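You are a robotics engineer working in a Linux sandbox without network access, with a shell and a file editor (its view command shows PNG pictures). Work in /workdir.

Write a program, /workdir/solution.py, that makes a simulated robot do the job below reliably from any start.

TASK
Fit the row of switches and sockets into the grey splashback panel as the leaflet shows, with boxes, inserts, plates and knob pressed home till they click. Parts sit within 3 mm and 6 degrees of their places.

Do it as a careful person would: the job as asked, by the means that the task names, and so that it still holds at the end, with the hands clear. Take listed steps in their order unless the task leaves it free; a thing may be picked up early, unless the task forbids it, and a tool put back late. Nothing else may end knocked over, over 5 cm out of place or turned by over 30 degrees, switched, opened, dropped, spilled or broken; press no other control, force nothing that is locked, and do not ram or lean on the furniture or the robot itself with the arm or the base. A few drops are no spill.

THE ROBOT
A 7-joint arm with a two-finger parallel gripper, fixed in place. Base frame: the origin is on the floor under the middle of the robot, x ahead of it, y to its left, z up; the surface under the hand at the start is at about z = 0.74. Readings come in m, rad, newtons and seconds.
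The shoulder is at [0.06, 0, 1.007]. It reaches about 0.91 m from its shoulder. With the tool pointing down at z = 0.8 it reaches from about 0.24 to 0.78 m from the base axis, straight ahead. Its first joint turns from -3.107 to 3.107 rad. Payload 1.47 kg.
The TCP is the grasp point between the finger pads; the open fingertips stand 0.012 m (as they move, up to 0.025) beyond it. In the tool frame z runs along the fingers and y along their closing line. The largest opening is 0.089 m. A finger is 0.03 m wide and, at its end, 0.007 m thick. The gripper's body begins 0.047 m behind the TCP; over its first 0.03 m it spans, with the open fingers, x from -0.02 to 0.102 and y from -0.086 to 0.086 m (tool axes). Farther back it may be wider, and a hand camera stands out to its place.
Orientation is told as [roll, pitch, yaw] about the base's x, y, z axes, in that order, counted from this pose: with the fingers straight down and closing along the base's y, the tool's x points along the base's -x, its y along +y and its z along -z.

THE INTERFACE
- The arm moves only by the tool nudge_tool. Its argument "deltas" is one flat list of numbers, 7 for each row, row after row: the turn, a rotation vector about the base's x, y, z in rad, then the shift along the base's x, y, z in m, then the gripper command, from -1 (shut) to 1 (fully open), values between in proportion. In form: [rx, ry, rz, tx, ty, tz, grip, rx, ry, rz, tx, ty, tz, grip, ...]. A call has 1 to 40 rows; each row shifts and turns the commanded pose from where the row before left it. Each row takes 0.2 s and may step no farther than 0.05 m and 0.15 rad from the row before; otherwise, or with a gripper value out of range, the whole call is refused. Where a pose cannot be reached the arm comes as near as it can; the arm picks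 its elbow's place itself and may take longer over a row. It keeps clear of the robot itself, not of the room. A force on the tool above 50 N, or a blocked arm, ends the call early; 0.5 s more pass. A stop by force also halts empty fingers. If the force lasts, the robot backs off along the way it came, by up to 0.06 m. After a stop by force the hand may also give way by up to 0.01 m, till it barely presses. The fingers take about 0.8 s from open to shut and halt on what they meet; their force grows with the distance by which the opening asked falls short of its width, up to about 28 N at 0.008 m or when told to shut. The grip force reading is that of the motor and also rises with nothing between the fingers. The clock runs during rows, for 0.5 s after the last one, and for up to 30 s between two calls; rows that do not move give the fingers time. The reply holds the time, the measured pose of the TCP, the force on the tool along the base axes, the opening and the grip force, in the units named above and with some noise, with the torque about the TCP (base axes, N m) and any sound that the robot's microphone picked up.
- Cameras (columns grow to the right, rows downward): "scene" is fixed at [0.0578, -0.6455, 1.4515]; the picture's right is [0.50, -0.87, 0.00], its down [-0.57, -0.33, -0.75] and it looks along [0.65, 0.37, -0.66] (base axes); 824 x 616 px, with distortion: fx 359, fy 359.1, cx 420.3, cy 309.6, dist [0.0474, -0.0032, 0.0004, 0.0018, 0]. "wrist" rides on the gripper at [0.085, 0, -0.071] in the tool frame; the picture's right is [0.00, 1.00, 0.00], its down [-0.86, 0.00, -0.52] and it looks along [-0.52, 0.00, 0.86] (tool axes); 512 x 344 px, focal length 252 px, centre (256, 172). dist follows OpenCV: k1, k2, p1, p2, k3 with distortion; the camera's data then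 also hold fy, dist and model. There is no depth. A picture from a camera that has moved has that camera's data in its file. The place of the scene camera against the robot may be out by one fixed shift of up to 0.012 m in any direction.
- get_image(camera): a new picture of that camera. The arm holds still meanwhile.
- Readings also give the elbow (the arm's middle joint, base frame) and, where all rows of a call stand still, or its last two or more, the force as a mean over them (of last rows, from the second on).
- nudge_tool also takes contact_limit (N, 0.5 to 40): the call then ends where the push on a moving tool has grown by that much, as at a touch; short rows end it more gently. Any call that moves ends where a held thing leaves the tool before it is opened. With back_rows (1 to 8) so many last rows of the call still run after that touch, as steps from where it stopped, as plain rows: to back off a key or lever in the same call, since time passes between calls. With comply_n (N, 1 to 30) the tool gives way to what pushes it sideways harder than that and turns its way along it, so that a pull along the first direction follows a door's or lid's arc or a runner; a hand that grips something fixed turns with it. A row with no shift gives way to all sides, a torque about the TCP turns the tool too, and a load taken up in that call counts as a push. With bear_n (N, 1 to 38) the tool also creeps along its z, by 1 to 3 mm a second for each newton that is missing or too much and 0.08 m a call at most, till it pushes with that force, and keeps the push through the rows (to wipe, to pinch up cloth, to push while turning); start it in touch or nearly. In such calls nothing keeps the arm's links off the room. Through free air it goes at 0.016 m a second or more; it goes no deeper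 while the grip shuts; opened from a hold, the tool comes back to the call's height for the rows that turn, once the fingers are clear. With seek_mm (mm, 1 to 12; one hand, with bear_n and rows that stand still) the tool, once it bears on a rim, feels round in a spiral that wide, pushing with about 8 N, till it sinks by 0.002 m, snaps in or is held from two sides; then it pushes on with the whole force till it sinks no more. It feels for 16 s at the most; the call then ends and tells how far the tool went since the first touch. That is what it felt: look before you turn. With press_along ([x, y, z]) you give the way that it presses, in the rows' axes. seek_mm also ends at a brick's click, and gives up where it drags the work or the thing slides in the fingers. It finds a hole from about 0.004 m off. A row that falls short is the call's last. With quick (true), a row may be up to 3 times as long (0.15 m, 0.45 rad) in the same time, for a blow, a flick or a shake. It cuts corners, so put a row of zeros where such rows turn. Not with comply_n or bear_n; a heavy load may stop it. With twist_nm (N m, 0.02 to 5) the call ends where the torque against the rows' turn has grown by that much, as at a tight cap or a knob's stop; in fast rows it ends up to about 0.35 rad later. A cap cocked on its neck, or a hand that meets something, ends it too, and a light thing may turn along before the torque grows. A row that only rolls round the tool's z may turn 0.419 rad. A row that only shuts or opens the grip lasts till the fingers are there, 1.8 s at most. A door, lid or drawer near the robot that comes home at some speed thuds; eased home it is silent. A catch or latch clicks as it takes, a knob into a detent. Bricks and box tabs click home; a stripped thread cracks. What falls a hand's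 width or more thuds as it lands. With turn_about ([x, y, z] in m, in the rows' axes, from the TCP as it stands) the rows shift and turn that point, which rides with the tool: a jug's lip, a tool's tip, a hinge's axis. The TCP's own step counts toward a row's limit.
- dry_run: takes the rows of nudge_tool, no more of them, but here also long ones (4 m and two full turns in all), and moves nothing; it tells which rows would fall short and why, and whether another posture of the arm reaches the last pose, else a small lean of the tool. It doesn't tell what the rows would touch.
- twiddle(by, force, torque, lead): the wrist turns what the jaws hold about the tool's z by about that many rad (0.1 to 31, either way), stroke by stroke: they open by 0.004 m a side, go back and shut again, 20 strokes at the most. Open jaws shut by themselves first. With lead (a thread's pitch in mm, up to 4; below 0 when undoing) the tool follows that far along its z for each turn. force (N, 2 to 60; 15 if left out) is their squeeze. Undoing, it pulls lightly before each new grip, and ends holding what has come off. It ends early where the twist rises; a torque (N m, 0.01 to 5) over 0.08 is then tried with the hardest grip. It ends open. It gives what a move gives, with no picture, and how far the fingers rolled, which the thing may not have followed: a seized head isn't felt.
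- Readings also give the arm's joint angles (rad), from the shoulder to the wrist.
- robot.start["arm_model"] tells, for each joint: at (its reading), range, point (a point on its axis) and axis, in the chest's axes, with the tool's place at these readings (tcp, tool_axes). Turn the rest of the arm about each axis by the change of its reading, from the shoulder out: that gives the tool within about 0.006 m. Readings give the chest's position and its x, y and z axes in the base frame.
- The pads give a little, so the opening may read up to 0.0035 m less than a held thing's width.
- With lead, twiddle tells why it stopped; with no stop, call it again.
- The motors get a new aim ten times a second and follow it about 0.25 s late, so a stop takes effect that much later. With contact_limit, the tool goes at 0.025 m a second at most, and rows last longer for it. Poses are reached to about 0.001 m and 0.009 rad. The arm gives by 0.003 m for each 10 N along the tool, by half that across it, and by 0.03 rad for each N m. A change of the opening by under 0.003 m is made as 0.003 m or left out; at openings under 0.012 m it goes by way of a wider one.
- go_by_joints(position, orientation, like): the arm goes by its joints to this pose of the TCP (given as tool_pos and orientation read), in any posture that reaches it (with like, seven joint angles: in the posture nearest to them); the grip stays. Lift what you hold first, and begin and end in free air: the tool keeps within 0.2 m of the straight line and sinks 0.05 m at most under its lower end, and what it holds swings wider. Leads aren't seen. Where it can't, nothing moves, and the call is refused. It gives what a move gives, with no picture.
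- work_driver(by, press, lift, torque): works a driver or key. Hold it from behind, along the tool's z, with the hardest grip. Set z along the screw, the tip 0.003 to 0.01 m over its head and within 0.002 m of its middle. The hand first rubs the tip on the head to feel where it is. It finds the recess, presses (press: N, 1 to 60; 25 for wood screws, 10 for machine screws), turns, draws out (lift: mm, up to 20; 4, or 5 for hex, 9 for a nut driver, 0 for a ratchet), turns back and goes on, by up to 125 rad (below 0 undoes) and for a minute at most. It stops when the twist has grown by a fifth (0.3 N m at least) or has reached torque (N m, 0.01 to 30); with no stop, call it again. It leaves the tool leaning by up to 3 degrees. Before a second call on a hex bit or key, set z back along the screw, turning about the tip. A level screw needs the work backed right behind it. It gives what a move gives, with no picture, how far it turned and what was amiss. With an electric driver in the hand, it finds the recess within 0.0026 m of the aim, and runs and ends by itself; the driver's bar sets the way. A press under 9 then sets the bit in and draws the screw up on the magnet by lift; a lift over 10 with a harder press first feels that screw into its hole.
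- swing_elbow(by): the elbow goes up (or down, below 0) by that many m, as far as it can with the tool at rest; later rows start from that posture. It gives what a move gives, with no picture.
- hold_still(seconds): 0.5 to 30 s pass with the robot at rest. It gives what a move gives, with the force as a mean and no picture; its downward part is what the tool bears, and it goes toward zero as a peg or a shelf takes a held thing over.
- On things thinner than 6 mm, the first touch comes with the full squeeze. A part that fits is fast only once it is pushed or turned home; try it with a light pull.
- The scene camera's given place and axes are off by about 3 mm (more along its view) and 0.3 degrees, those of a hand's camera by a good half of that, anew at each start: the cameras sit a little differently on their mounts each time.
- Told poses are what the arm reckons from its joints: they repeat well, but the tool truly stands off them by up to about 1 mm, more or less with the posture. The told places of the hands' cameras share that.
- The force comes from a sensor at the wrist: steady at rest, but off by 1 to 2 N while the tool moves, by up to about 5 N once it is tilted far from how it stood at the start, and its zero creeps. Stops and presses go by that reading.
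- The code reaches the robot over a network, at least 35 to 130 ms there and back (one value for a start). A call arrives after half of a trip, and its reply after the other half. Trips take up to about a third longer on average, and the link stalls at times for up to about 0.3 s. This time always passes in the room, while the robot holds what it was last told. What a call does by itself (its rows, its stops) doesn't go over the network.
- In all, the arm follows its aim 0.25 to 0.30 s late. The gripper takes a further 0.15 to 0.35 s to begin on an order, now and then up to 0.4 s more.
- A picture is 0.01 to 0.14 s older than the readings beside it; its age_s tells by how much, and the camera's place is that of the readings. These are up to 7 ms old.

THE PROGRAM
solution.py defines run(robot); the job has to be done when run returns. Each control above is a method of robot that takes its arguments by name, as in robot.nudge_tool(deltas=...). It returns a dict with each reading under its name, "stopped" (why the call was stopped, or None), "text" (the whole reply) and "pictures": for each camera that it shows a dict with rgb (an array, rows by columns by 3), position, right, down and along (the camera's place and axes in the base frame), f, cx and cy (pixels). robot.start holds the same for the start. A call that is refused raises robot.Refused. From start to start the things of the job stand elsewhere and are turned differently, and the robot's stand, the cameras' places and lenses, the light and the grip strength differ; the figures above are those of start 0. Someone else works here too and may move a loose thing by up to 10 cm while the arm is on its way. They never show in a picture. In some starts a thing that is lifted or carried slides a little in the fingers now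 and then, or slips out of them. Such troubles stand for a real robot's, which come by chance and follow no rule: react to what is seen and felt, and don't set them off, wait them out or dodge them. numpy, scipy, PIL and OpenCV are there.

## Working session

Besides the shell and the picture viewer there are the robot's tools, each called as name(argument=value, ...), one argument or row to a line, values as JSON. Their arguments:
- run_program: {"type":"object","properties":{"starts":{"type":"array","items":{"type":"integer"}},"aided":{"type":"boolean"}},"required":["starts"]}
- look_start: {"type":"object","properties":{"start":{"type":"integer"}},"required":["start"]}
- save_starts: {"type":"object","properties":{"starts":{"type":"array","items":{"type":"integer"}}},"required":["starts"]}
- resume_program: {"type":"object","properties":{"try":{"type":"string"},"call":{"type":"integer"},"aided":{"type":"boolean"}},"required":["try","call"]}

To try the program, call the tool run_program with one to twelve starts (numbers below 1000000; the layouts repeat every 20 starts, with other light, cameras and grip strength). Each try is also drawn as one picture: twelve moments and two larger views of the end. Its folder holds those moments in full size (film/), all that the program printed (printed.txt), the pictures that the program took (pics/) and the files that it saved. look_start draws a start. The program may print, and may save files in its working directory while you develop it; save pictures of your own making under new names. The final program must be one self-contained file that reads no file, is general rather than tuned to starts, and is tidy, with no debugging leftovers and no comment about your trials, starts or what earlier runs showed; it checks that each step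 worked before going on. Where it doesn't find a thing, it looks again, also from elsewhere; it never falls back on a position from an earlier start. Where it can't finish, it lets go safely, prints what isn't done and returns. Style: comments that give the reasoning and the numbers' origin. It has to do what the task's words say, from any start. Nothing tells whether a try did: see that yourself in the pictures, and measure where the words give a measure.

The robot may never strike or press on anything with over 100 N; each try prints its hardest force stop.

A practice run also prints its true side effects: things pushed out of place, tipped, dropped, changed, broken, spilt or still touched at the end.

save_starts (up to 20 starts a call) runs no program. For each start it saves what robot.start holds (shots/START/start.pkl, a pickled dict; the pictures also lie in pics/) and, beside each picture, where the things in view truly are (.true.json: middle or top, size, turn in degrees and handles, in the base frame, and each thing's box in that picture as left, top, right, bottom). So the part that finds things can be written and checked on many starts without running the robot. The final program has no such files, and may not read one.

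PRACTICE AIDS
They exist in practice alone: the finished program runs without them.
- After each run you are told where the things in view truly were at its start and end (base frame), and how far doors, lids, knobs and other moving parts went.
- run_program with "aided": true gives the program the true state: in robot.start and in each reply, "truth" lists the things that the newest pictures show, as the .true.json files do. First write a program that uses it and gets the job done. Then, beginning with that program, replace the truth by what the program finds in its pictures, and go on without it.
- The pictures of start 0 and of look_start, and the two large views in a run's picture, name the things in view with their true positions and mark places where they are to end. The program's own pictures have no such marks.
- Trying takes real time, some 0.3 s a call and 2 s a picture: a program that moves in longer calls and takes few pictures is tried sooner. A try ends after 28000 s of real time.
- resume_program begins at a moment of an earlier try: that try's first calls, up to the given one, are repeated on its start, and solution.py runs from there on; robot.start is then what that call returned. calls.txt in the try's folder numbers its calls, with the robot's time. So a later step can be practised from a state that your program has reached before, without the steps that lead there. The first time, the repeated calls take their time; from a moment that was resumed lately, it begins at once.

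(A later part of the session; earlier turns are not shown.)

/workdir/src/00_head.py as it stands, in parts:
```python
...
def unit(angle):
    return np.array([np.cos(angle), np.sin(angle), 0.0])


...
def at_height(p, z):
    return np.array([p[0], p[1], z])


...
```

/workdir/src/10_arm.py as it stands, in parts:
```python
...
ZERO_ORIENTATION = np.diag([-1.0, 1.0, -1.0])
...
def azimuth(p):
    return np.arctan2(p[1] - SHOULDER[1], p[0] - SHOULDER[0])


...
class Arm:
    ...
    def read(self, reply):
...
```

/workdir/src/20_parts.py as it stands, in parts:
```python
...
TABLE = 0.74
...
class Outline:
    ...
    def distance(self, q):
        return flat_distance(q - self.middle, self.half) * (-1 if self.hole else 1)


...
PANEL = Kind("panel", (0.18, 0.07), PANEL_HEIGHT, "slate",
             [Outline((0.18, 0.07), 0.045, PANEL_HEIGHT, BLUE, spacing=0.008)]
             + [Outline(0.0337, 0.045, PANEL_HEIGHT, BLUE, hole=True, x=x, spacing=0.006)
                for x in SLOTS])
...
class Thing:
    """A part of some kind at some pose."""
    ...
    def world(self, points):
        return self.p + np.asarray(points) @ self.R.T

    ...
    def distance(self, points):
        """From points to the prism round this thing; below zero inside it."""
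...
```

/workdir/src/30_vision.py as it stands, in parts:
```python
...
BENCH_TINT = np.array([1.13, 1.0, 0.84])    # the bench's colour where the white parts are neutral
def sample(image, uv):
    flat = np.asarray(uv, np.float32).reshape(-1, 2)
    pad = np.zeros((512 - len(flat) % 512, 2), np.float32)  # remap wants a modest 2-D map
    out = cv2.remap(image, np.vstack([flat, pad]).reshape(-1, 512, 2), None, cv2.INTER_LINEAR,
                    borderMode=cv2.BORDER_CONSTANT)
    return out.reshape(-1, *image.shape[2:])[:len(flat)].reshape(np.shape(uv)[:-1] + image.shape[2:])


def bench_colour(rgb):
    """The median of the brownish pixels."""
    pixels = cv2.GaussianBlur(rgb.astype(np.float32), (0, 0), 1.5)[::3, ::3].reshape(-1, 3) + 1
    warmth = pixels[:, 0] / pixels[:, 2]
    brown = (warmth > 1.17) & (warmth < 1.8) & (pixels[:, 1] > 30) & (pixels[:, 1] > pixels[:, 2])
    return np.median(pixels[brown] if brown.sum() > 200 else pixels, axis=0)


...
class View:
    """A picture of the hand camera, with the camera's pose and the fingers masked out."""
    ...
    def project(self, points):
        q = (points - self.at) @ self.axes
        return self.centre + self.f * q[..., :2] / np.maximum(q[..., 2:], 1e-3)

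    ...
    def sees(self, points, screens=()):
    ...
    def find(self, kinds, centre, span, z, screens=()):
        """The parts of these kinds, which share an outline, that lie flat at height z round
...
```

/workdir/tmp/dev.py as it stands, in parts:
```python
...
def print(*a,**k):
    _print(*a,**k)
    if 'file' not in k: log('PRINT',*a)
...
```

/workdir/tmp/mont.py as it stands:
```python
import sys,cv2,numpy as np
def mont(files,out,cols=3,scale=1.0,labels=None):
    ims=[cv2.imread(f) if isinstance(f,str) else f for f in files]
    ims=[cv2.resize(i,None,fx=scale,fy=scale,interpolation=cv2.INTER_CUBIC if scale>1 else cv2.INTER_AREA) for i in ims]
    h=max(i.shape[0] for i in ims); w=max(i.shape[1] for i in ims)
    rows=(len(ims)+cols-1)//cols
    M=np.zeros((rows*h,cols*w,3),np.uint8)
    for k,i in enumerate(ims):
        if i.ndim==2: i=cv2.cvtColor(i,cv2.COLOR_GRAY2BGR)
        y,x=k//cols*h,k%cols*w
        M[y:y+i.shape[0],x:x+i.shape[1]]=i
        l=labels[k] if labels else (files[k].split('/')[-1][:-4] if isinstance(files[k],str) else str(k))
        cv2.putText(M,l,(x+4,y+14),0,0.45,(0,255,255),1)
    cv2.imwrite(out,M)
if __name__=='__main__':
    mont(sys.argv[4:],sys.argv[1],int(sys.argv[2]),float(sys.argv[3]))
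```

run_program(
  starts=[160,170,171,173,174,178,190,193],
  aided=true,
)

```text
start 160: the program ran to its end; ended at 41 s after 29 calls; force stops 0; side effects: none; picture: runs/060_start160/film.png
truly, at the start (base frame, m): cover frame middle [0.384, 0.033, 0.746], turned -95.0 degrees; flush box middle [0.519, -0.008, 0.758], turned -122.0 degrees; flush box middle [0.516, 0.375, 0.758], turned 100.0 degrees; flush box middle [0.635, 0.045, 0.758], turned -59.0 degrees; flush box middle [0.413, 0.492, 0.758], turned -12.0 degrees; red light switch insert middle [0.446, -0.273, 0.758], turned -26.0 degrees; blue dimmer insert middle [0.547, -0.537, 0.766], turned -105.0 degrees; black socket insert middle [0.372, -0.503, 0.758], turned 64.0 degrees; green aerial insert middle [0.67, -0.36, 0.758], turned -58.0 degrees; rocker plate middle [0.626, -0.198, 0.748], turned -144.0 degrees; dimmer plate middle [0.603, 0.256, 0.746], turned -2.0 degrees; socket plate middle [0.336, -0.274, 0.748], turned 175.0 degrees; aerial plate middle [0.705, 0.352, 0.748], turned 26.0 degrees; dimmer knob middle [0.477, -0.459, 0.747], turned -111.0 degrees
truly, at the end (base frame, m): cover frame middle [0.384, 0.033, 0.746], turned -95.0 degrees; flush box middle [0.519, -0.008, 0.758], turned -122.0 degrees; flush box middle [0.635, 0.045, 0.758], turned -59.0 degrees; red light switch insert middle [0.446, -0.273, 0.758], turned -26.0 degrees; blue dimmer insert middle [0.547, -0.537, 0.766], turned -105.0 degrees; black socket insert middle [0.372, -0.503, 0.758], turned 64.0 degrees; green aerial insert middle [0.67, -0.36, 0.758], turned -58.0 degrees; rocker plate middle [0.626, -0.198, 0.748], turned -144.0 degrees; dimmer plate middle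 [0.603, 0.256, 0.746], turned -2.0 degrees; socket plate middle [0.336, -0.274, 0.748], turned 175.0 degrees; aerial plate middle [0.705, 0.352, 0.748], turned 26.0 degrees; dimmer knob middle [0.477, -0.459, 0.747], turned -111.0 degrees; leaflet middle [0.842, -0.034, 0.873], turned -98.0 degrees

start 170: the program ran to its end; ended at 42 s after 29 calls; force stops 0; side effects: none; picture: runs/060_start170/film.png
truly, at the start (base frame, m): cover frame middle [0.431, 0.12, 0.746], turned -48.0 degrees; flush box middle [0.335, 0.426, 0.758], turned 164.0 degrees; flush box middle [0.2, 0.41, 0.758], turned -132.0 degrees; flush box middle [0.247, 0.309, 0.758], turned -175.0 degrees; flush box middle [0.19, 0.554, 0.758], turned -70.0 degrees; red light switch insert middle [0.709, 0.039, 0.758], turned -123.0 degrees; blue dimmer insert middle [0.582, -0.05, 0.766], turned -78.0 degrees; black socket insert middle [0.864, -0.128, 0.758], turned -138.0 degrees; green aerial insert middle [0.738, -0.161, 0.758], turned 67.0 degrees; rocker plate middle [0.857, -0.012, 0.748], turned 124.0 degrees; dimmer plate middle [0.522, 0.398, 0.746], turned -120.0 degrees; socket plate middle [0.45, 0.295, 0.748], turned 73.0 degrees; aerial plate middle [0.412, 0.583, 0.748], turned 158.0 degrees; dimmer knob middle [0.79, -0.047, 0.747], turned -175.0 degrees
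truly, at the end (base frame, m): cover frame middle [0.431, 0.12, 0.746], turned -48.0 degrees; flush box middle [0.335, 0.426, 0.758], turned 164.0 degrees; flush box middle [0.2, 0.41, 0.758], turned -132.0 degrees; flush box middle [0.247, 0.309, 0.758], turned -175.0 degrees; flush box middle [0.19, 0.554, 0.758], turned -70.0 degrees; red light switch insert middle [0.709, 0.039, 0.758], turned -123.0 degrees; blue dimmer insert middle [0.582, -0.05, 0.766], turned -78.0 degrees; black socket insert middle [0.864, -0.128, 0.758], turned -138.0 degrees; green aerial insert middle [0.738, -0.161, 0.758], turned 67.0 degrees; rocker plate middle [0.857, -0.012, 0.748], turned 124.0 degrees; dimmer plate middle [0.522, 0.398, 0.746], turned -120.0 degrees; socket plate middle [0.45, 0.295, 0.748], turned 73.0 degrees; aerial plate middle [0.412, 0.583, 0.748], turned 158.0 degrees; dimmer knob middle [0.79, -0.047, 0.747], turned -175.0 degrees; leaflet middle [0.745, 0.425, 0.873], turned -50.0 degrees

start 171: the program ran to its end; ended at 43 s after 29 calls; force stops 0; side effects: none; picture: runs/060_start171/film.png
truly, at the start (base frame, m): cover frame middle [0.365, -0.028, 0.746], turned -86.0 degrees; flush box middle [0.34, 0.197, 0.758], turned 81.0 degrees; flush box middle [0.525, 0.3, 0.758], turned 37.0 degrees; flush box middle [0.644, 0.186, 0.758], turned -179.0 degrees; flush box middle [0.468, 0.473, 0.758], turned 16.0 degrees; red light switch insert middle [0.664, -0.018, 0.758], turned 92.0 degrees; blue dimmer insert middle [0.354, -0.289, 0.766], turned 56.0 degrees; black socket insert middle [0.696, -0.422, 0.758], turned 83.0 degrees; green aerial insert middle [0.374, -0.442, 0.758], turned 86.0 degrees; rocker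 plate middle [0.549, -0.236, 0.748], turned -11.0 degrees; dimmer plate middle [0.524, 0.06, 0.746], turned 8.0 degrees; socket plate middle [0.521, -0.34, 0.748], turned -74.0 degrees; aerial plate middle [0.661, 0.311, 0.748], turned -147.0 degrees; dimmer knob middle [0.595, -0.515, 0.747], turned 31.0 degrees
truly, at the end (base frame, m): cover frame middle [0.365, -0.028, 0.746], turned -86.0 degrees; flush box middle [0.34, 0.197, 0.758], turned 81.0 degrees; flush box middle [0.525, 0.3, 0.758], turned 37.0 degrees; flush box middle [0.644, 0.186, 0.758], turned -179.0 degrees; flush box middle [0.468, 0.473, 0.758], turned 16.0 degrees; red light switch insert middle [0.664, -0.018, 0.758], turned 92.0 degrees; blue dimmer insert middle [0.354, -0.289, 0.766], turned 56.0 degrees; black socket insert middle [0.696, -0.422, 0.758], turned 83.0 degrees; green aerial insert middle [0.374, -0.442, 0.758], turned 86.0 degrees; rocker plate middle [0.549, -0.236, 0.748], turned -11.0 degrees; dimmer plate middle [0.524, 0.06, 0.746], turned 8.0 degrees; socket plate middle [0.521, -0.34, 0.748], turned -74.0 degrees; aerial plate middle [0.661, 0.311, 0.748], turned -147.0 degrees; dimmer knob middle [0.595, -0.515, 0.747], turned 31.0 degrees; leaflet middle [0.847, 0.007, 0.873], turned -83.0 degrees

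start 173: the program ran to its end; ended at 44 s after 29 calls; force stops 0; side effects: none; picture: runs/060_start173/film.png
truly, at the start (base frame, m): cover frame middle [0.383, -0.13, 0.746], turned -97.0 degrees; flush box middle [0.632, -0.026, 0.758], turned -3.0 degrees; flush box middle [0.364, 0.11, 0.758], turned -17.0 degrees; flush box middle [0.507, 0.099, 0.758], turned -102.0 degrees; flush box middle [0.498, 0.195, 0.758], turned 4.0 degrees; red light switch insert middle [0.474, -0.429, 0.758], turned -3.0 degrees; blue dimmer insert middle [0.622, -0.433, 0.766], turned 14.0 degrees; black socket insert middle [0.364, -0.49, 0.758], turned -94.0 degrees; green aerial insert middle [0.362, -0.668, 0.758], turned -25.0 degrees; rocker plate middle [0.458, -0.621, 0.748], turned -84.0 degrees; dimmer plate middle [0.627, -0.202, 0.746], turned -6.0 degrees; socket plate middle [0.52, -0.212, 0.748], turned 108.0 degrees; aerial plate middle [0.443, 0.315, 0.748], turned -38.0 degrees; dimmer knob middle [0.671, -0.531, 0.747], turned -117.0 degrees; leaflet middle [0.815, -0.093, 0.873], turned -93.0 degrees
truly, at the end (base frame, m): cover frame middle [0.383, -0.13, 0.746], turned -97.0 degrees; flush box middle [0.632, -0.026, 0.758], turned -3.0 degrees; flush box middle [0.364, 0.11, 0.758], turned -17.0 degrees; flush box middle [0.507, 0.099, 0.758], turned -102.0 degrees; flush box middle [0.498, 0.195, 0.758], turned 4.0 degrees; red light switch insert middle [0.474, -0.429, 0.758], turned -3.0 degrees; blue dimmer insert middle [0.622, -0.433, 0.766], turned 14.0 degrees; black socket insert middle [0.364, -0.49, 0.758], turned -94.0 degrees; green aerial insert middle [0.362, -0.668, 0.758], turned -25.0 degrees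; rocker plate middle [0.458, -0.621, 0.748], turned -84.0 degrees; dimmer plate middle [0.627, -0.202, 0.746], turned -6.0 degrees; socket plate middle [0.52, -0.212, 0.748], turned 108.0 degrees; aerial plate middle [0.443, 0.315, 0.748], turned -38.0 degrees; dimmer knob middle [0.671, -0.531, 0.747], turned -117.0 degrees; leaflet middle [0.815, -0.093, 0.873], turned -93.0 degrees

start 174: the program ran to its end; ended at 40 s after 29 calls; force stops 0; side effects: none; picture: runs/060_start174/film.png
truly, at the start (base frame, m): cover frame middle [0.277, 0.251, 0.746], turned -54.0 degrees; flush box middle [0.251, 0.587, 0.758], turned -109.0 degrees; flush box middle [-0.019, 0.53, 0.758], turned -14.0 degrees; flush box middle [0.163, 0.451, 0.758], turned 97.0 degrees; flush box middle [0.106, 0.575, 0.758], turned 137.0 degrees; red light switch insert middle [0.771, 0.26, 0.758], turned -91.0 degrees; blue dimmer insert middle [0.648, 0.14, 0.766], turned -39.0 degrees; black socket insert middle [0.711, -0.113, 0.758], turned -1.0 degrees; green aerial insert middle [0.464, 0.099, 0.758], turned 122.0 degrees; rocker plate middle [0.451, 0.464, 0.748], turned -82.0 degrees; dimmer plate middle [0.302, 0.433, 0.746], turned 174.0 degrees; socket plate middle [0.644, 0.296, 0.748], turned -136.0 degrees; aerial plate middle [0.126, 0.703, 0.748], turned -29.0 degrees; dimmer knob middle [0.543, 0.034, 0.747], turned -169.0 degrees; leaflet middle [0.607, 0.585, 0.873], turned -36.0 degrees
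truly, at the end (base frame, m): cover frame middle [0.277, 0.251, 0.746], turned -54.0 degrees; flush box middle [0.251, 0.587, 0.758], turned -109.0 degrees; flush box middle [-0.019, 0.53, 0.758], turned -14.0 degrees; flush box middle [0.163, 0.451, 0.758], turned 97.0 degrees; flush box middle [0.106, 0.575, 0.758], turned 137.0 degrees; red light switch insert middle [0.771, 0.26, 0.758], turned -91.0 degrees; blue dimmer insert middle [0.648, 0.14, 0.766], turned -39.0 degrees; black socket insert middle [0.711, -0.113, 0.758], turned -1.0 degrees; green aerial insert middle [0.464, 0.099, 0.758], turned 122.0 degrees; rocker plate middle [0.451, 0.464, 0.748], turned -82.0 degrees; dimmer plate middle [0.302, 0.433, 0.746], turned 174.0 degrees; socket plate middle [0.644, 0.296, 0.748], turned -136.0 degrees; aerial plate middle [0.126, 0.703, 0.748], turned -29.0 degrees; dimmer knob middle [0.543, 0.034, 0.747], turned -169.0 degrees; leaflet middle [0.607, 0.585, 0.873], turned -36.0 degrees

start 178: the program ran to its end; ended at 42 s after 29 calls; force stops 0; side effects: none; picture: runs/060_start178/film.png
truly, at the start (base frame, m): cover frame middle [0.468, -0.005, 0.746], turned 91.0 degrees; flush box middle [0.611, 0.307, 0.758], turned 40.0 degrees; flush box middle [0.472, 0.479, 0.758], turned -177.0 degrees; flush box middle [0.753, 0.242, 0.758], turned -81.0 degrees; flush box middle [0.441, 0.212, 0.758], turned -179.0 degrees; red light switch insert middle [0.692, -0.438, 0.758], turned 43.0 degrees; blue dimmer insert middle [0.521, -0.419, 0.766], turned 86.0 degrees; black socket insert middle [0.662, -0.554, 0.758], turned 150.0 degrees; green aerial insert middle [0.498, -0.307, 0.758], turned -38.0 degrees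; rocker plate middle [0.504, -0.555, 0.748], turned -118.0 degrees; dimmer plate middle [0.609, -0.07, 0.746], turned -10.0 degrees; socket plate middle [0.714, -0.244, 0.748], turned 140.0 degrees; aerial plate middle [0.719, -0.049, 0.748], turned 1.0 degrees; dimmer knob middle [0.467, -0.202, 0.747], turned 101.0 degrees; leaflet middle [0.889, -0.075, 0.873], turned -92.0 degrees
truly, at the end (base frame, m): cover frame middle [0.468, -0.005, 0.746], turned 91.0 degrees; flush box middle [0.611, 0.307, 0.758], turned 40.0 degrees; flush box middle [0.472, 0.479, 0.758], turned -177.0 degrees; flush box middle [0.753, 0.242, 0.758], turned -81.0 degrees; flush box middle [0.441, 0.212, 0.758], turned -179.0 degrees; red light switch insert middle [0.692, -0.438, 0.758], turned 43.0 degrees; blue dimmer insert middle [0.521, -0.419, 0.766], turned 86.0 degrees; black socket insert middle [0.662, -0.554, 0.758], turned 150.0 degrees; green aerial insert middle [0.498, -0.307, 0.758], turned -38.0 degrees; rocker plate middle [0.504, -0.555, 0.748], turned -118.0 degrees; dimmer plate middle [0.609, -0.07, 0.746], turned -10.0 degrees; socket plate middle [0.714, -0.244, 0.748], turned 140.0 degrees; aerial plate middle [0.719, -0.049, 0.748], turned 1.0 degrees; dimmer knob middle [0.467, -0.202, 0.747], turned 101.0 degrees; leaflet middle [0.889, -0.075, 0.873], turned -92.0 degrees

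start 190: the program crashed; ended at 135 s after 43 calls; force stops 0; side effects: none; picture: runs/060_start190/film.png
truly, at the start (base frame, m): cover frame middle [0.431, 0.12, 0.746], turned -48.0 degrees; flush box middle [0.335, 0.426, 0.758], turned 164.0 degrees; flush box middle [0.2, 0.41, 0.758], turned -132.0 degrees; flush box middle [0.247, 0.309, 0.758], turned -175.0 degrees; flush box middle [0.19, 0.554, 0.758], turned -70.0 degrees; red light switch insert middle [0.709, 0.039, 0.758], turned -123.0 degrees; blue dimmer insert middle [0.582, -0.05, 0.766], turned -78.0 degrees; black socket insert middle [0.864, -0.128, 0.758], turned -138.0 degrees; green aerial insert middle [0.738, -0.161, 0.758], turned 67.0 degrees; rocker plate middle [0.857, -0.012, 0.748], turned 124.0 degrees; dimmer plate middle [0.522, 0.398, 0.746], turned -120.0 degrees; socket plate middle [0.45, 0.295, 0.748], turned 73.0 degrees; aerial plate middle [0.412, 0.583, 0.748], turned 158.0 degrees; dimmer knob middle [0.79, -0.047, 0.747], turned -175.0 degrees
truly, at the end (base frame, m): cover frame middle [0.431, 0.12, 0.746], turned -48.0 degrees; flush box middle [0.335, 0.426, 0.758], turned 164.0 degrees; flush box middle [0.2, 0.41, 0.758], turned -132.0 degrees; flush box middle [0.247, 0.309, 0.758], turned -175.0 degrees; flush box middle [0.19, 0.554, 0.758], turned -70.0 degrees; red light switch insert middle [0.709, 0.039, 0.758], turned -123.0 degrees; blue dimmer insert middle [0.582, -0.05, 0.766], turned -78.0 degrees; green aerial insert middle [0.738, -0.161, 0.758], turned 67.0 degrees; dimmer plate middle [0.522, 0.398, 0.746], turned -120.0 degrees; socket plate middle [0.45, 0.295, 0.748], turned 73.0 degrees; aerial plate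 middle [0.412, 0.583, 0.748], turned 158.0 degrees
truly, parts that move: mailer front wall turns from 90 (shut) to 0 (open) degrees: 0 at the start, 0 to 0 on the way, 0 at the end; mailer right front ear turns from 90 (shut) to 0 (open) degrees: -0 at the start, -0 to -0 on the way, -0 at the end; mailer left front ear turns from 90 (shut) to 0 (open) degrees: -0 at the start, -0 to -0 on the way, -0 at the end
Traceback (most recent call last):
  File "solution.py", line 1573, in run
    j.measure_panel(); P=j.panel
    ~~~~~~~~~~~~~~~^^
  File "solution.py", line 1461, in w
    try: r=f(self,*a,**k)
           ~^^^^^^^^^^^^^
  File "solution.py", line 858, in measure_panel
    raise Trouble("the panel is not to be seen")
<run_path>.Trouble: the panel is not to be seen

start 193: the program ran to its end; ended at 44 s after 29 calls; force stops 0; side effects: none; picture: runs/060_start193/film.png
truly, at the start (base frame, m): cover frame middle [0.383, -0.13, 0.746], turned -97.0 degrees; flush box middle [0.632, -0.026, 0.758], turned -3.0 degrees; flush box middle [0.364, 0.11, 0.758], turned -17.0 degrees; flush box middle [0.507, 0.099, 0.758], turned -102.0 degrees; flush box middle [0.498, 0.195, 0.758], turned 4.0 degrees; red light switch insert middle [0.474, -0.429, 0.758], turned -3.0 degrees; blue dimmer insert middle [0.622, -0.433, 0.766], turned 14.0 degrees; black socket insert middle [0.364, -0.49, 0.758], turned -94.0 degrees; green aerial insert middle [0.362, -0.668, 0.758], turned -25.0 degrees; rocker plate middle [0.458, -0.621, 0.748], turned -84.0 degrees; dimmer plate middle [0.627, -0.202, 0.746], turned -6.0 degrees; socket plate middle [0.52, -0.212, 0.748], turned 108.0 degrees; aerial plate middle [0.443, 0.315, 0.748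], turned -38.0 degrees; dimmer knob middle [0.671, -0.531, 0.747], turned -117.0 degrees
truly, at the end (base frame, m): cover frame middle [0.383, -0.13, 0.746], turned -97.0 degrees; flush box middle [0.364, 0.11, 0.758], turned -17.0 degrees; flush box middle [0.507, 0.099, 0.758], turned -102.0 degrees; red light switch insert middle [0.474, -0.429, 0.758], turned -3.0 degrees; blue dimmer insert middle [0.622, -0.433, 0.766], turned 14.0 degrees; black socket insert middle [0.364, -0.49, 0.758], turned -94.0 degrees; green aerial insert middle [0.362, -0.668, 0.758], turned -25.0 degrees; rocker plate middle [0.458, -0.621, 0.748], turned -84.0 degrees; dimmer plate middle [0.627, -0.202, 0.746], turned -6.0 degrees; socket plate middle [0.52, -0.212, 0.748], turned 108.0 degrees; aerial plate middle [0.443, 0.315, 0.748], turned -38.0 degrees; dimmer knob middle [0.671, -0.531, 0.747], turned -117.0 degrees; leaflet middle [0.815, -0.093, 0.873], turned -93.0 degrees
```

View /workdir/runs/060_start190/film.png

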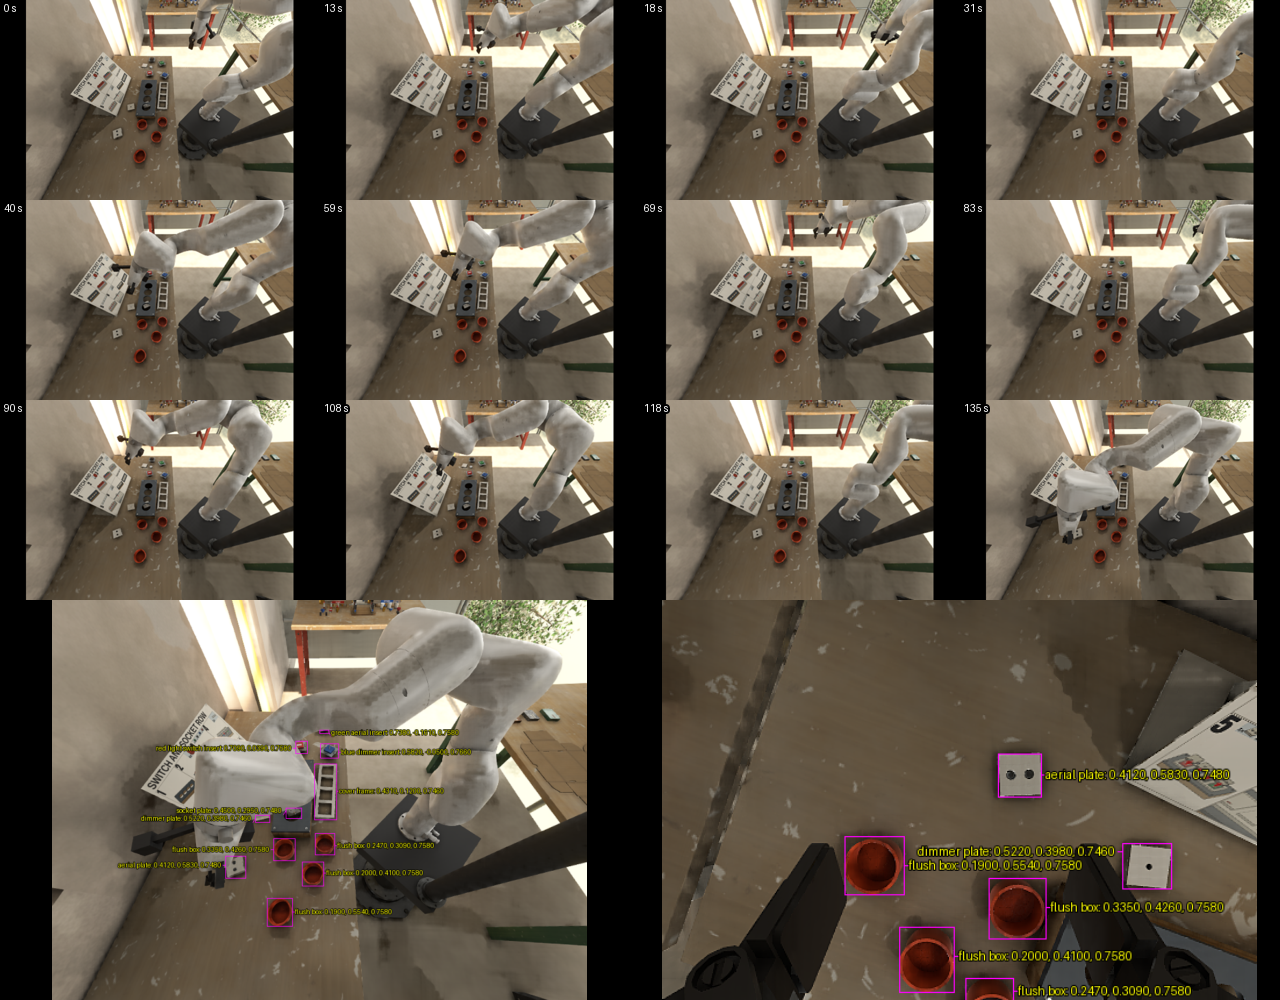

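```bash
cd /workdir && ls runs/060_start190/pics | head -8; python3 tmp/mont.py tmp/m.png 3 0.9 $(ls runs/060_start190/pics/*wrist.png | sed -n '2,4p;11,13p'); grep panel runs/060*/log.txt | cut -c1-200; ls shots | tr '\n' ' '
```

```text
000_scene.json
000_scene.png
000_wrist.json
000_wrist.png
005_wrist.json
005_wrist.png
007_wrist.json
007_wrist.png
runs/060_start160/log.txt:[20|33] panel [518.3 -19.2 740.4] yaw -1.5716 mount [ 0.6  0.  -0.7  2.8 -0.1 -0.2] gains [ 96.5 100.  101.8] 31s
runs/060_start170/log.txt:[20|33] panel [487.  246.6 741. ] yaw -0.7868 mount [-0.3  0.2  0.6  0.4  3.5  1.1] gains [102.7 100.   95.8] 29s
runs/060_start171/log.txt:[20|34] panel [517.2 -19.9 740.7] yaw -1.5687 mount [-0.2  0.  -2.5  1.  -4.3 -1.7] gains [ 91.3 100.  102.5] 29s
runs/060_start173/log.txt:[20|34] panel [ 516.9 -171.1  739.5] yaw -1.5721 mount [-2.3  1.1  2.1 -1.6  0.8  0.8] gains [ 96.4 100.  103.1] 29s
runs/060_start174/log.txt:[20|32] panel [380.6 351.1 740.1] yaw -0.7875 mount [ 0.5  0.7  1.9 -2.1  0.3 -0.2] gains [ 96.5 100.  106.9] 31s
runs/060_start178/log.txt:[20|33] panel [618.2 -19.8 740.8] yaw -1.5696 mount [-0.9  1.5 -1.2 -2.5 -0.2  0.9] gains [103.  100.   95.5] 29s
runs/060_start190/log.txt:[43|135] TROUBLE in measure_panel the panel is not to be seen
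runs/060_start193/log.txt:[20|34] panel [ 517.  -169.   739.1] yaw -1.5729 mount [ 1.4  1.4 -2.1  3.1 -0.6  0. ] gains [ 97.  100.   99.5] 34s
0 1 10 11 12 13 14 15 16 17 18 19 2 3 4 5 6 7 8 9 
```

View /workdir/tmp/m.png

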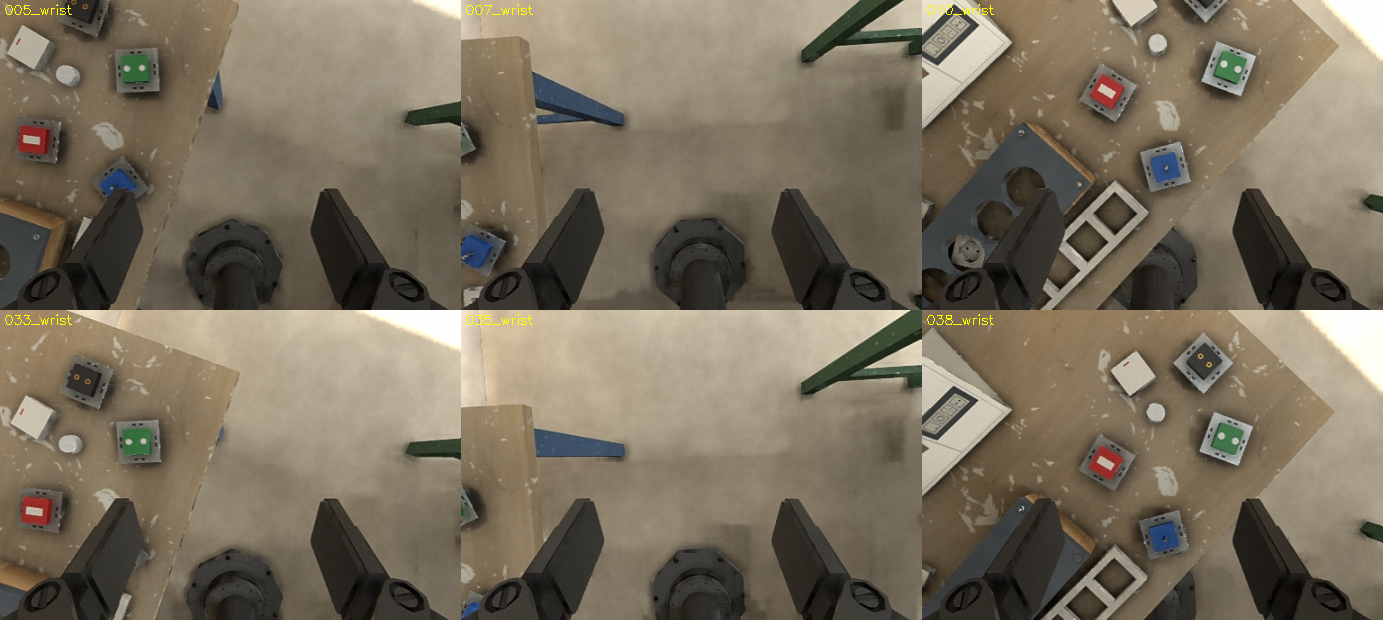

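```bash
cd /workdir && cat > tmp/lib.py <<'E'
import glob,pickle,sys,os
def log(*a): pass
def _st(*a): pass
exec(''.join(open(f).read() for f in sorted(glob.glob('/workdir/src/[0-8]*.py'))))
np.set_printoptions(precision=3,suppress=True,linewidth=200)
def load(f):
    d=pickle.load(open(f,'rb')); r=d['reply']
    tool=(np.array(r['tool_pos']),Rotation.from_euler('xyz',r['orientation']).as_matrix()@ZERO_ORIENTATION)
    return d,tool,r['opening']
E
cat > tmp/q8.py <<'E'
exec(open('/workdir/tmp/lib.py').read())
cs=[]
for f in sorted(glob.glob('runs/060_start190/d_*.pkl')):
    d,tool,o=load(f); c=bench_colour(d['pic']['rgb']); cs.append(c/c[1]); g=BENCH_TINT/np.median(cs,0)
    out=[]
    for gg in (g,BENCH_TINT/cs[-1],1.0):
        v=View(d['pic'],tool,o,gg); out.append([(round(t.match,2),round(float(t.likeness),2)) for t in v.find([PANEL],v.at,0.45,TABLE)])
    print(f[-24:],round(azimuth(tool[0]),2),cs[-1],g,out)
E
python3 tmp/q8.py; python3 tmp/mont.py tmp/m.png 3 0.9 $(ls runs/060_start190/pics/*wrist.png | sed -n '5,10p')
```

```text
/d_001_measure_panel.pkl -0.45 [1.121 1.    0.81 ] [1.008 1.    1.037] [[], [], []]
/d_002_measure_panel.pkl -0.85 [1.109 1.    0.829] [1.013 1.    1.025] [[], [], []]
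/d_003_measure_panel.pkl -0.05 [1.128 1.    0.798] [1.008 1.    1.037] [[], [], []]
/d_004_measure_panel.pkl -1.25 [1.11  1.    0.827] [1.013 1.    1.026] [[], [], []]
/d_005_measure_panel.pkl 0.35 [1.155 1.    0.771] [1.008 1.    1.037] [[], [(0.92, 0.92)], []]
/d_006_measure_panel.pkl -1.65 [1.128 1.    0.81 ] [1.005 1.    1.037] [[], [], []]
/d_007_measure_panel.pkl 0.75 [1.161 1.    0.766] [1.002 1.    1.037] [[], [(0.79, 0.94)], []]
/d_008_measure_panel.pkl -2.05 [1.163 1.    0.779] [1.002 1.    1.045] [[], [], []]
/d_009_measure_panel.pkl 1.15 [1.16  1.    0.768] [1.002 1.    1.053] [[], [(0.53, 0.94)], []]
/d_010_measure_panel.pkl -0.45 [1.115 1.    0.805] [1.002 1.    1.048] [[], [], []]
/d_011_measure_panel.pkl -0.85 [1.102 1.    0.835] [1.002 1.    1.043] [[], [], []]
/d_012_measure_panel.pkl -0.05 [1.146 1.    0.784] [1.002 1.    1.048] [[], [], []]
/d_013_measure_panel.pkl -1.25 [1.103 1.    0.824] [1.002 1.    1.043] [[], [], []]
/d_014_measure_panel.pkl 0.35 [1.157 1.    0.775] [1.002 1.    1.048] [[], [(0.75, 0.96)], []]
/d_015_measure_panel.pkl -1.65 [1.128 1.    0.798] [1.002 1.    1.053] [[], [], []]
/d_016_measure_panel.pkl 0.75 [1.161 1.    0.762] [1.002 1.    1.053] [[], [(0.64, 0.95)], []]
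/d_017_measure_panel.pkl -2.05 [1.186 1.    0.751] [1.002 1.    1.053] [[], [], []]
/d_018_measure_panel.pkl 1.15 [1.156 1.    0.767] [0.994 1.    1.062] [[], [], []]
```

View /workdir/tmp/m.png

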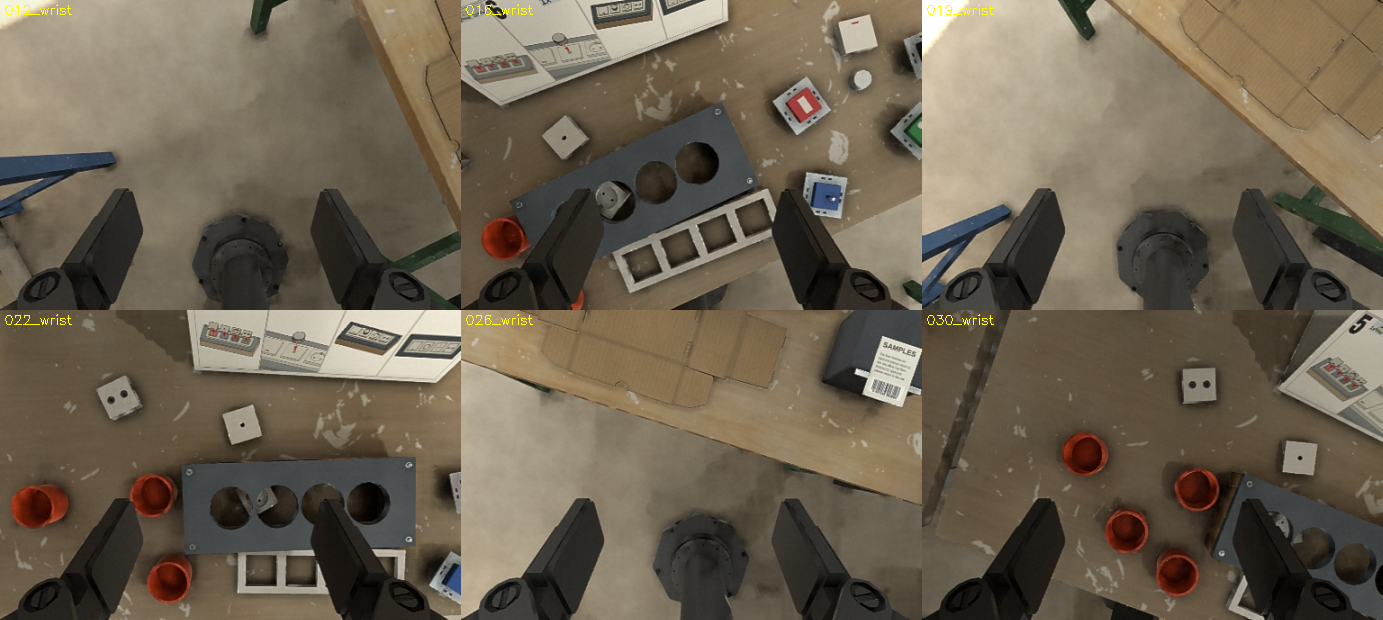

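```bash
cd /workdir && cat > tmp/q9.py <<'E'
exec(open('/workdir/tmp/lib.py').read())
# colour of every class after balancing on the first view centred on the panel
import collections
rows=collections.defaultdict(list); seen=set()
NAMES={'flush box':(0.037,0.033),'red light switch insert':(0.036,0.017),'blue dimmer insert':(0.036,0.015),'black socket insert':(0.035,0.017),'green aerial insert':(0.035,0.018),'dimmer plate':(0.0125,0.018),'aerial plate':(0.0153,0.022),'rocker plate':(0.0138,0.012),'dimmer knob':(0.015,0.006)}
for run in sorted(glob.glob('runs/*')):
    s=run.split('start')[1]
    fs=sorted(glob.glob(run+'/d_*_measure_panel.pkl'))
    if s in seen or len(fs)<6 or s=='190': continue
    seen.add(s)
    ds=[load(f) for f in fs]
    ds=[x for x in ds if x[0]['panel'] is not None]
    if not ds: continue
    cs=np.array([bench_colour(x[0]['pic']['rgb']) for x in ds]); cs/=cs[:,1:2]
    g=BENCH_TINT/np.median(cs,0); rows['spread'].append(np.abs(cs/np.median(cs,0)-1).max(0))
    P=Thing(PANEL,*ds[-1][0]['panel'])
    views=ds+[load(f) for f in sorted(glob.glob(run+'/d_*_survey.pkl'))[:10]]
    for d,tool,o in views:
        v=View(d['pic'],tool,o,g); ch=np.dstack(v.channels)
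        def put(name,pts):
            pts=pts[v.sees(pts,[] if name=='panel' else [P])]
            if len(pts)>5:
                r,gg,b=np.median(sample(ch,v.project(pts)),0); rows[name].append([r/gg,b/gg,b/r,gg])
        put('panel',P.world([(x,y,0.057) for x in np.linspace(-.15,.15,9) for y in(-.055,.055)]))
        for t in d['truth'] or []:
            if t['name'] in NAMES and P.distance(np.array(t['centre']))>0.03:
                z,r=NAMES[t['name']]; put(t['name'],np.array([at_height(np.array(t['centre'])+r*unit(a),TABLE+z) for a in np.arange(0,6.28,.4)]))
print(len(seen),'starts; columns r/g b/g b/r g')
for k,v in rows.items(): print('%-24s'%k,len(v),'min',np.min(v,0),'1%',np.percentile(v,1,0),'50%',np.median(v,0),'99%',np.percentile(v,99,0),'max',np.max(v,0))
E
time python3 tmp/q9.py
```

```text
28 starts; columns r/g b/g b/r g
spread                   28 min [0.007 0.    0.01 ] 1% [0.008 0.    0.011] 50% [0.021 0.    0.023] 99% [0.036 0.    0.048] max [0.036 0.    0.048]
panel                    260 min [0.902 1.075 1.145 0.574] 1% [0.902 1.079 1.156 0.598] 50% [0.926 1.099 1.187 0.867] 99% [0.942 1.128 1.25  1.193] max [0.944 1.134 1.257 1.283]
flush box                628 min [1.287 0.393 0.115 0.267] 1% [1.465 0.495 0.159 0.36 ] 50% [2.237 0.697 0.313 0.639] 99% [3.09  0.843 0.547 1.06 ] max [3.429 0.907 0.705 1.261]
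red light switch insert  193 min [1.404 0.869 0.262 0.277] 1% [1.521 0.915 0.268 0.31 ] 50% [2.541 1.01  0.402 0.612] 99% [3.494 1.048 0.666 1.588] max [3.665 1.052 0.731 1.714]
black socket insert      150 min [0.975 0.855 0.741 0.29 ] 1% [0.976 0.923 0.857 0.306] 50% [0.992 1.028 1.033 0.602] 99% [1.079 1.062 1.082 1.071] max [1.154 1.064 1.091 1.11 ]
green aerial insert      105 min [0.434 0.599 0.994 0.881] 1% [0.448 0.6   0.996 0.882] 50% [0.555 0.684 1.237 1.174] 99% [0.776 0.865 1.357 1.933] max [0.868 0.934 1.411 2.172]
dimmer plate             185 min [1.001 0.929 0.884 1.187] 1% [1.002 0.935 0.896 1.196] 50% [1.018 0.971 0.953 1.72 ] 99% [1.045 0.993 0.989 2.041] max [1.051 0.994 0.992 2.138]
aerial plate             156 min [0.997 0.952 0.928 1.298] 1% [1.    0.953 0.929 1.327] 50% [1.012 0.976 0.964 1.73 ] 99% [1.027 0.997 0.994 2.007] max [1.03  1.003 0.995 2.286]
blue dimmer insert       147 min [0.517 1.369 1.597 0.499] 1% [0.52  1.418 1.719 0.515] 50% [0.673 1.702 2.539 0.85 ] 99% [0.832 1.879 3.598 1.674] max [0.858 1.896 3.63  1.713]
rocker plate             164 min [0.992 0.956 0.923 1.348] 1% [0.993 0.961 0.935 1.408] 50% [1.01  0.986 0.978 1.937] 99% [1.033 1.011 1.017 2.563] max [1.035 1.015 1.022 2.999]
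dimmer knob              107 min [0.981 0.977 0.95  1.345] 1% [0.982 0.98  0.959 1.366] 50% [0.989 1.02  1.031 1.749] 99% [1.022 1.033 1.047 2.421] max [1.034 1.034 1.048 2.443]
real	0m4.707s
user	0m4.616s
sys	0m0.224s
```

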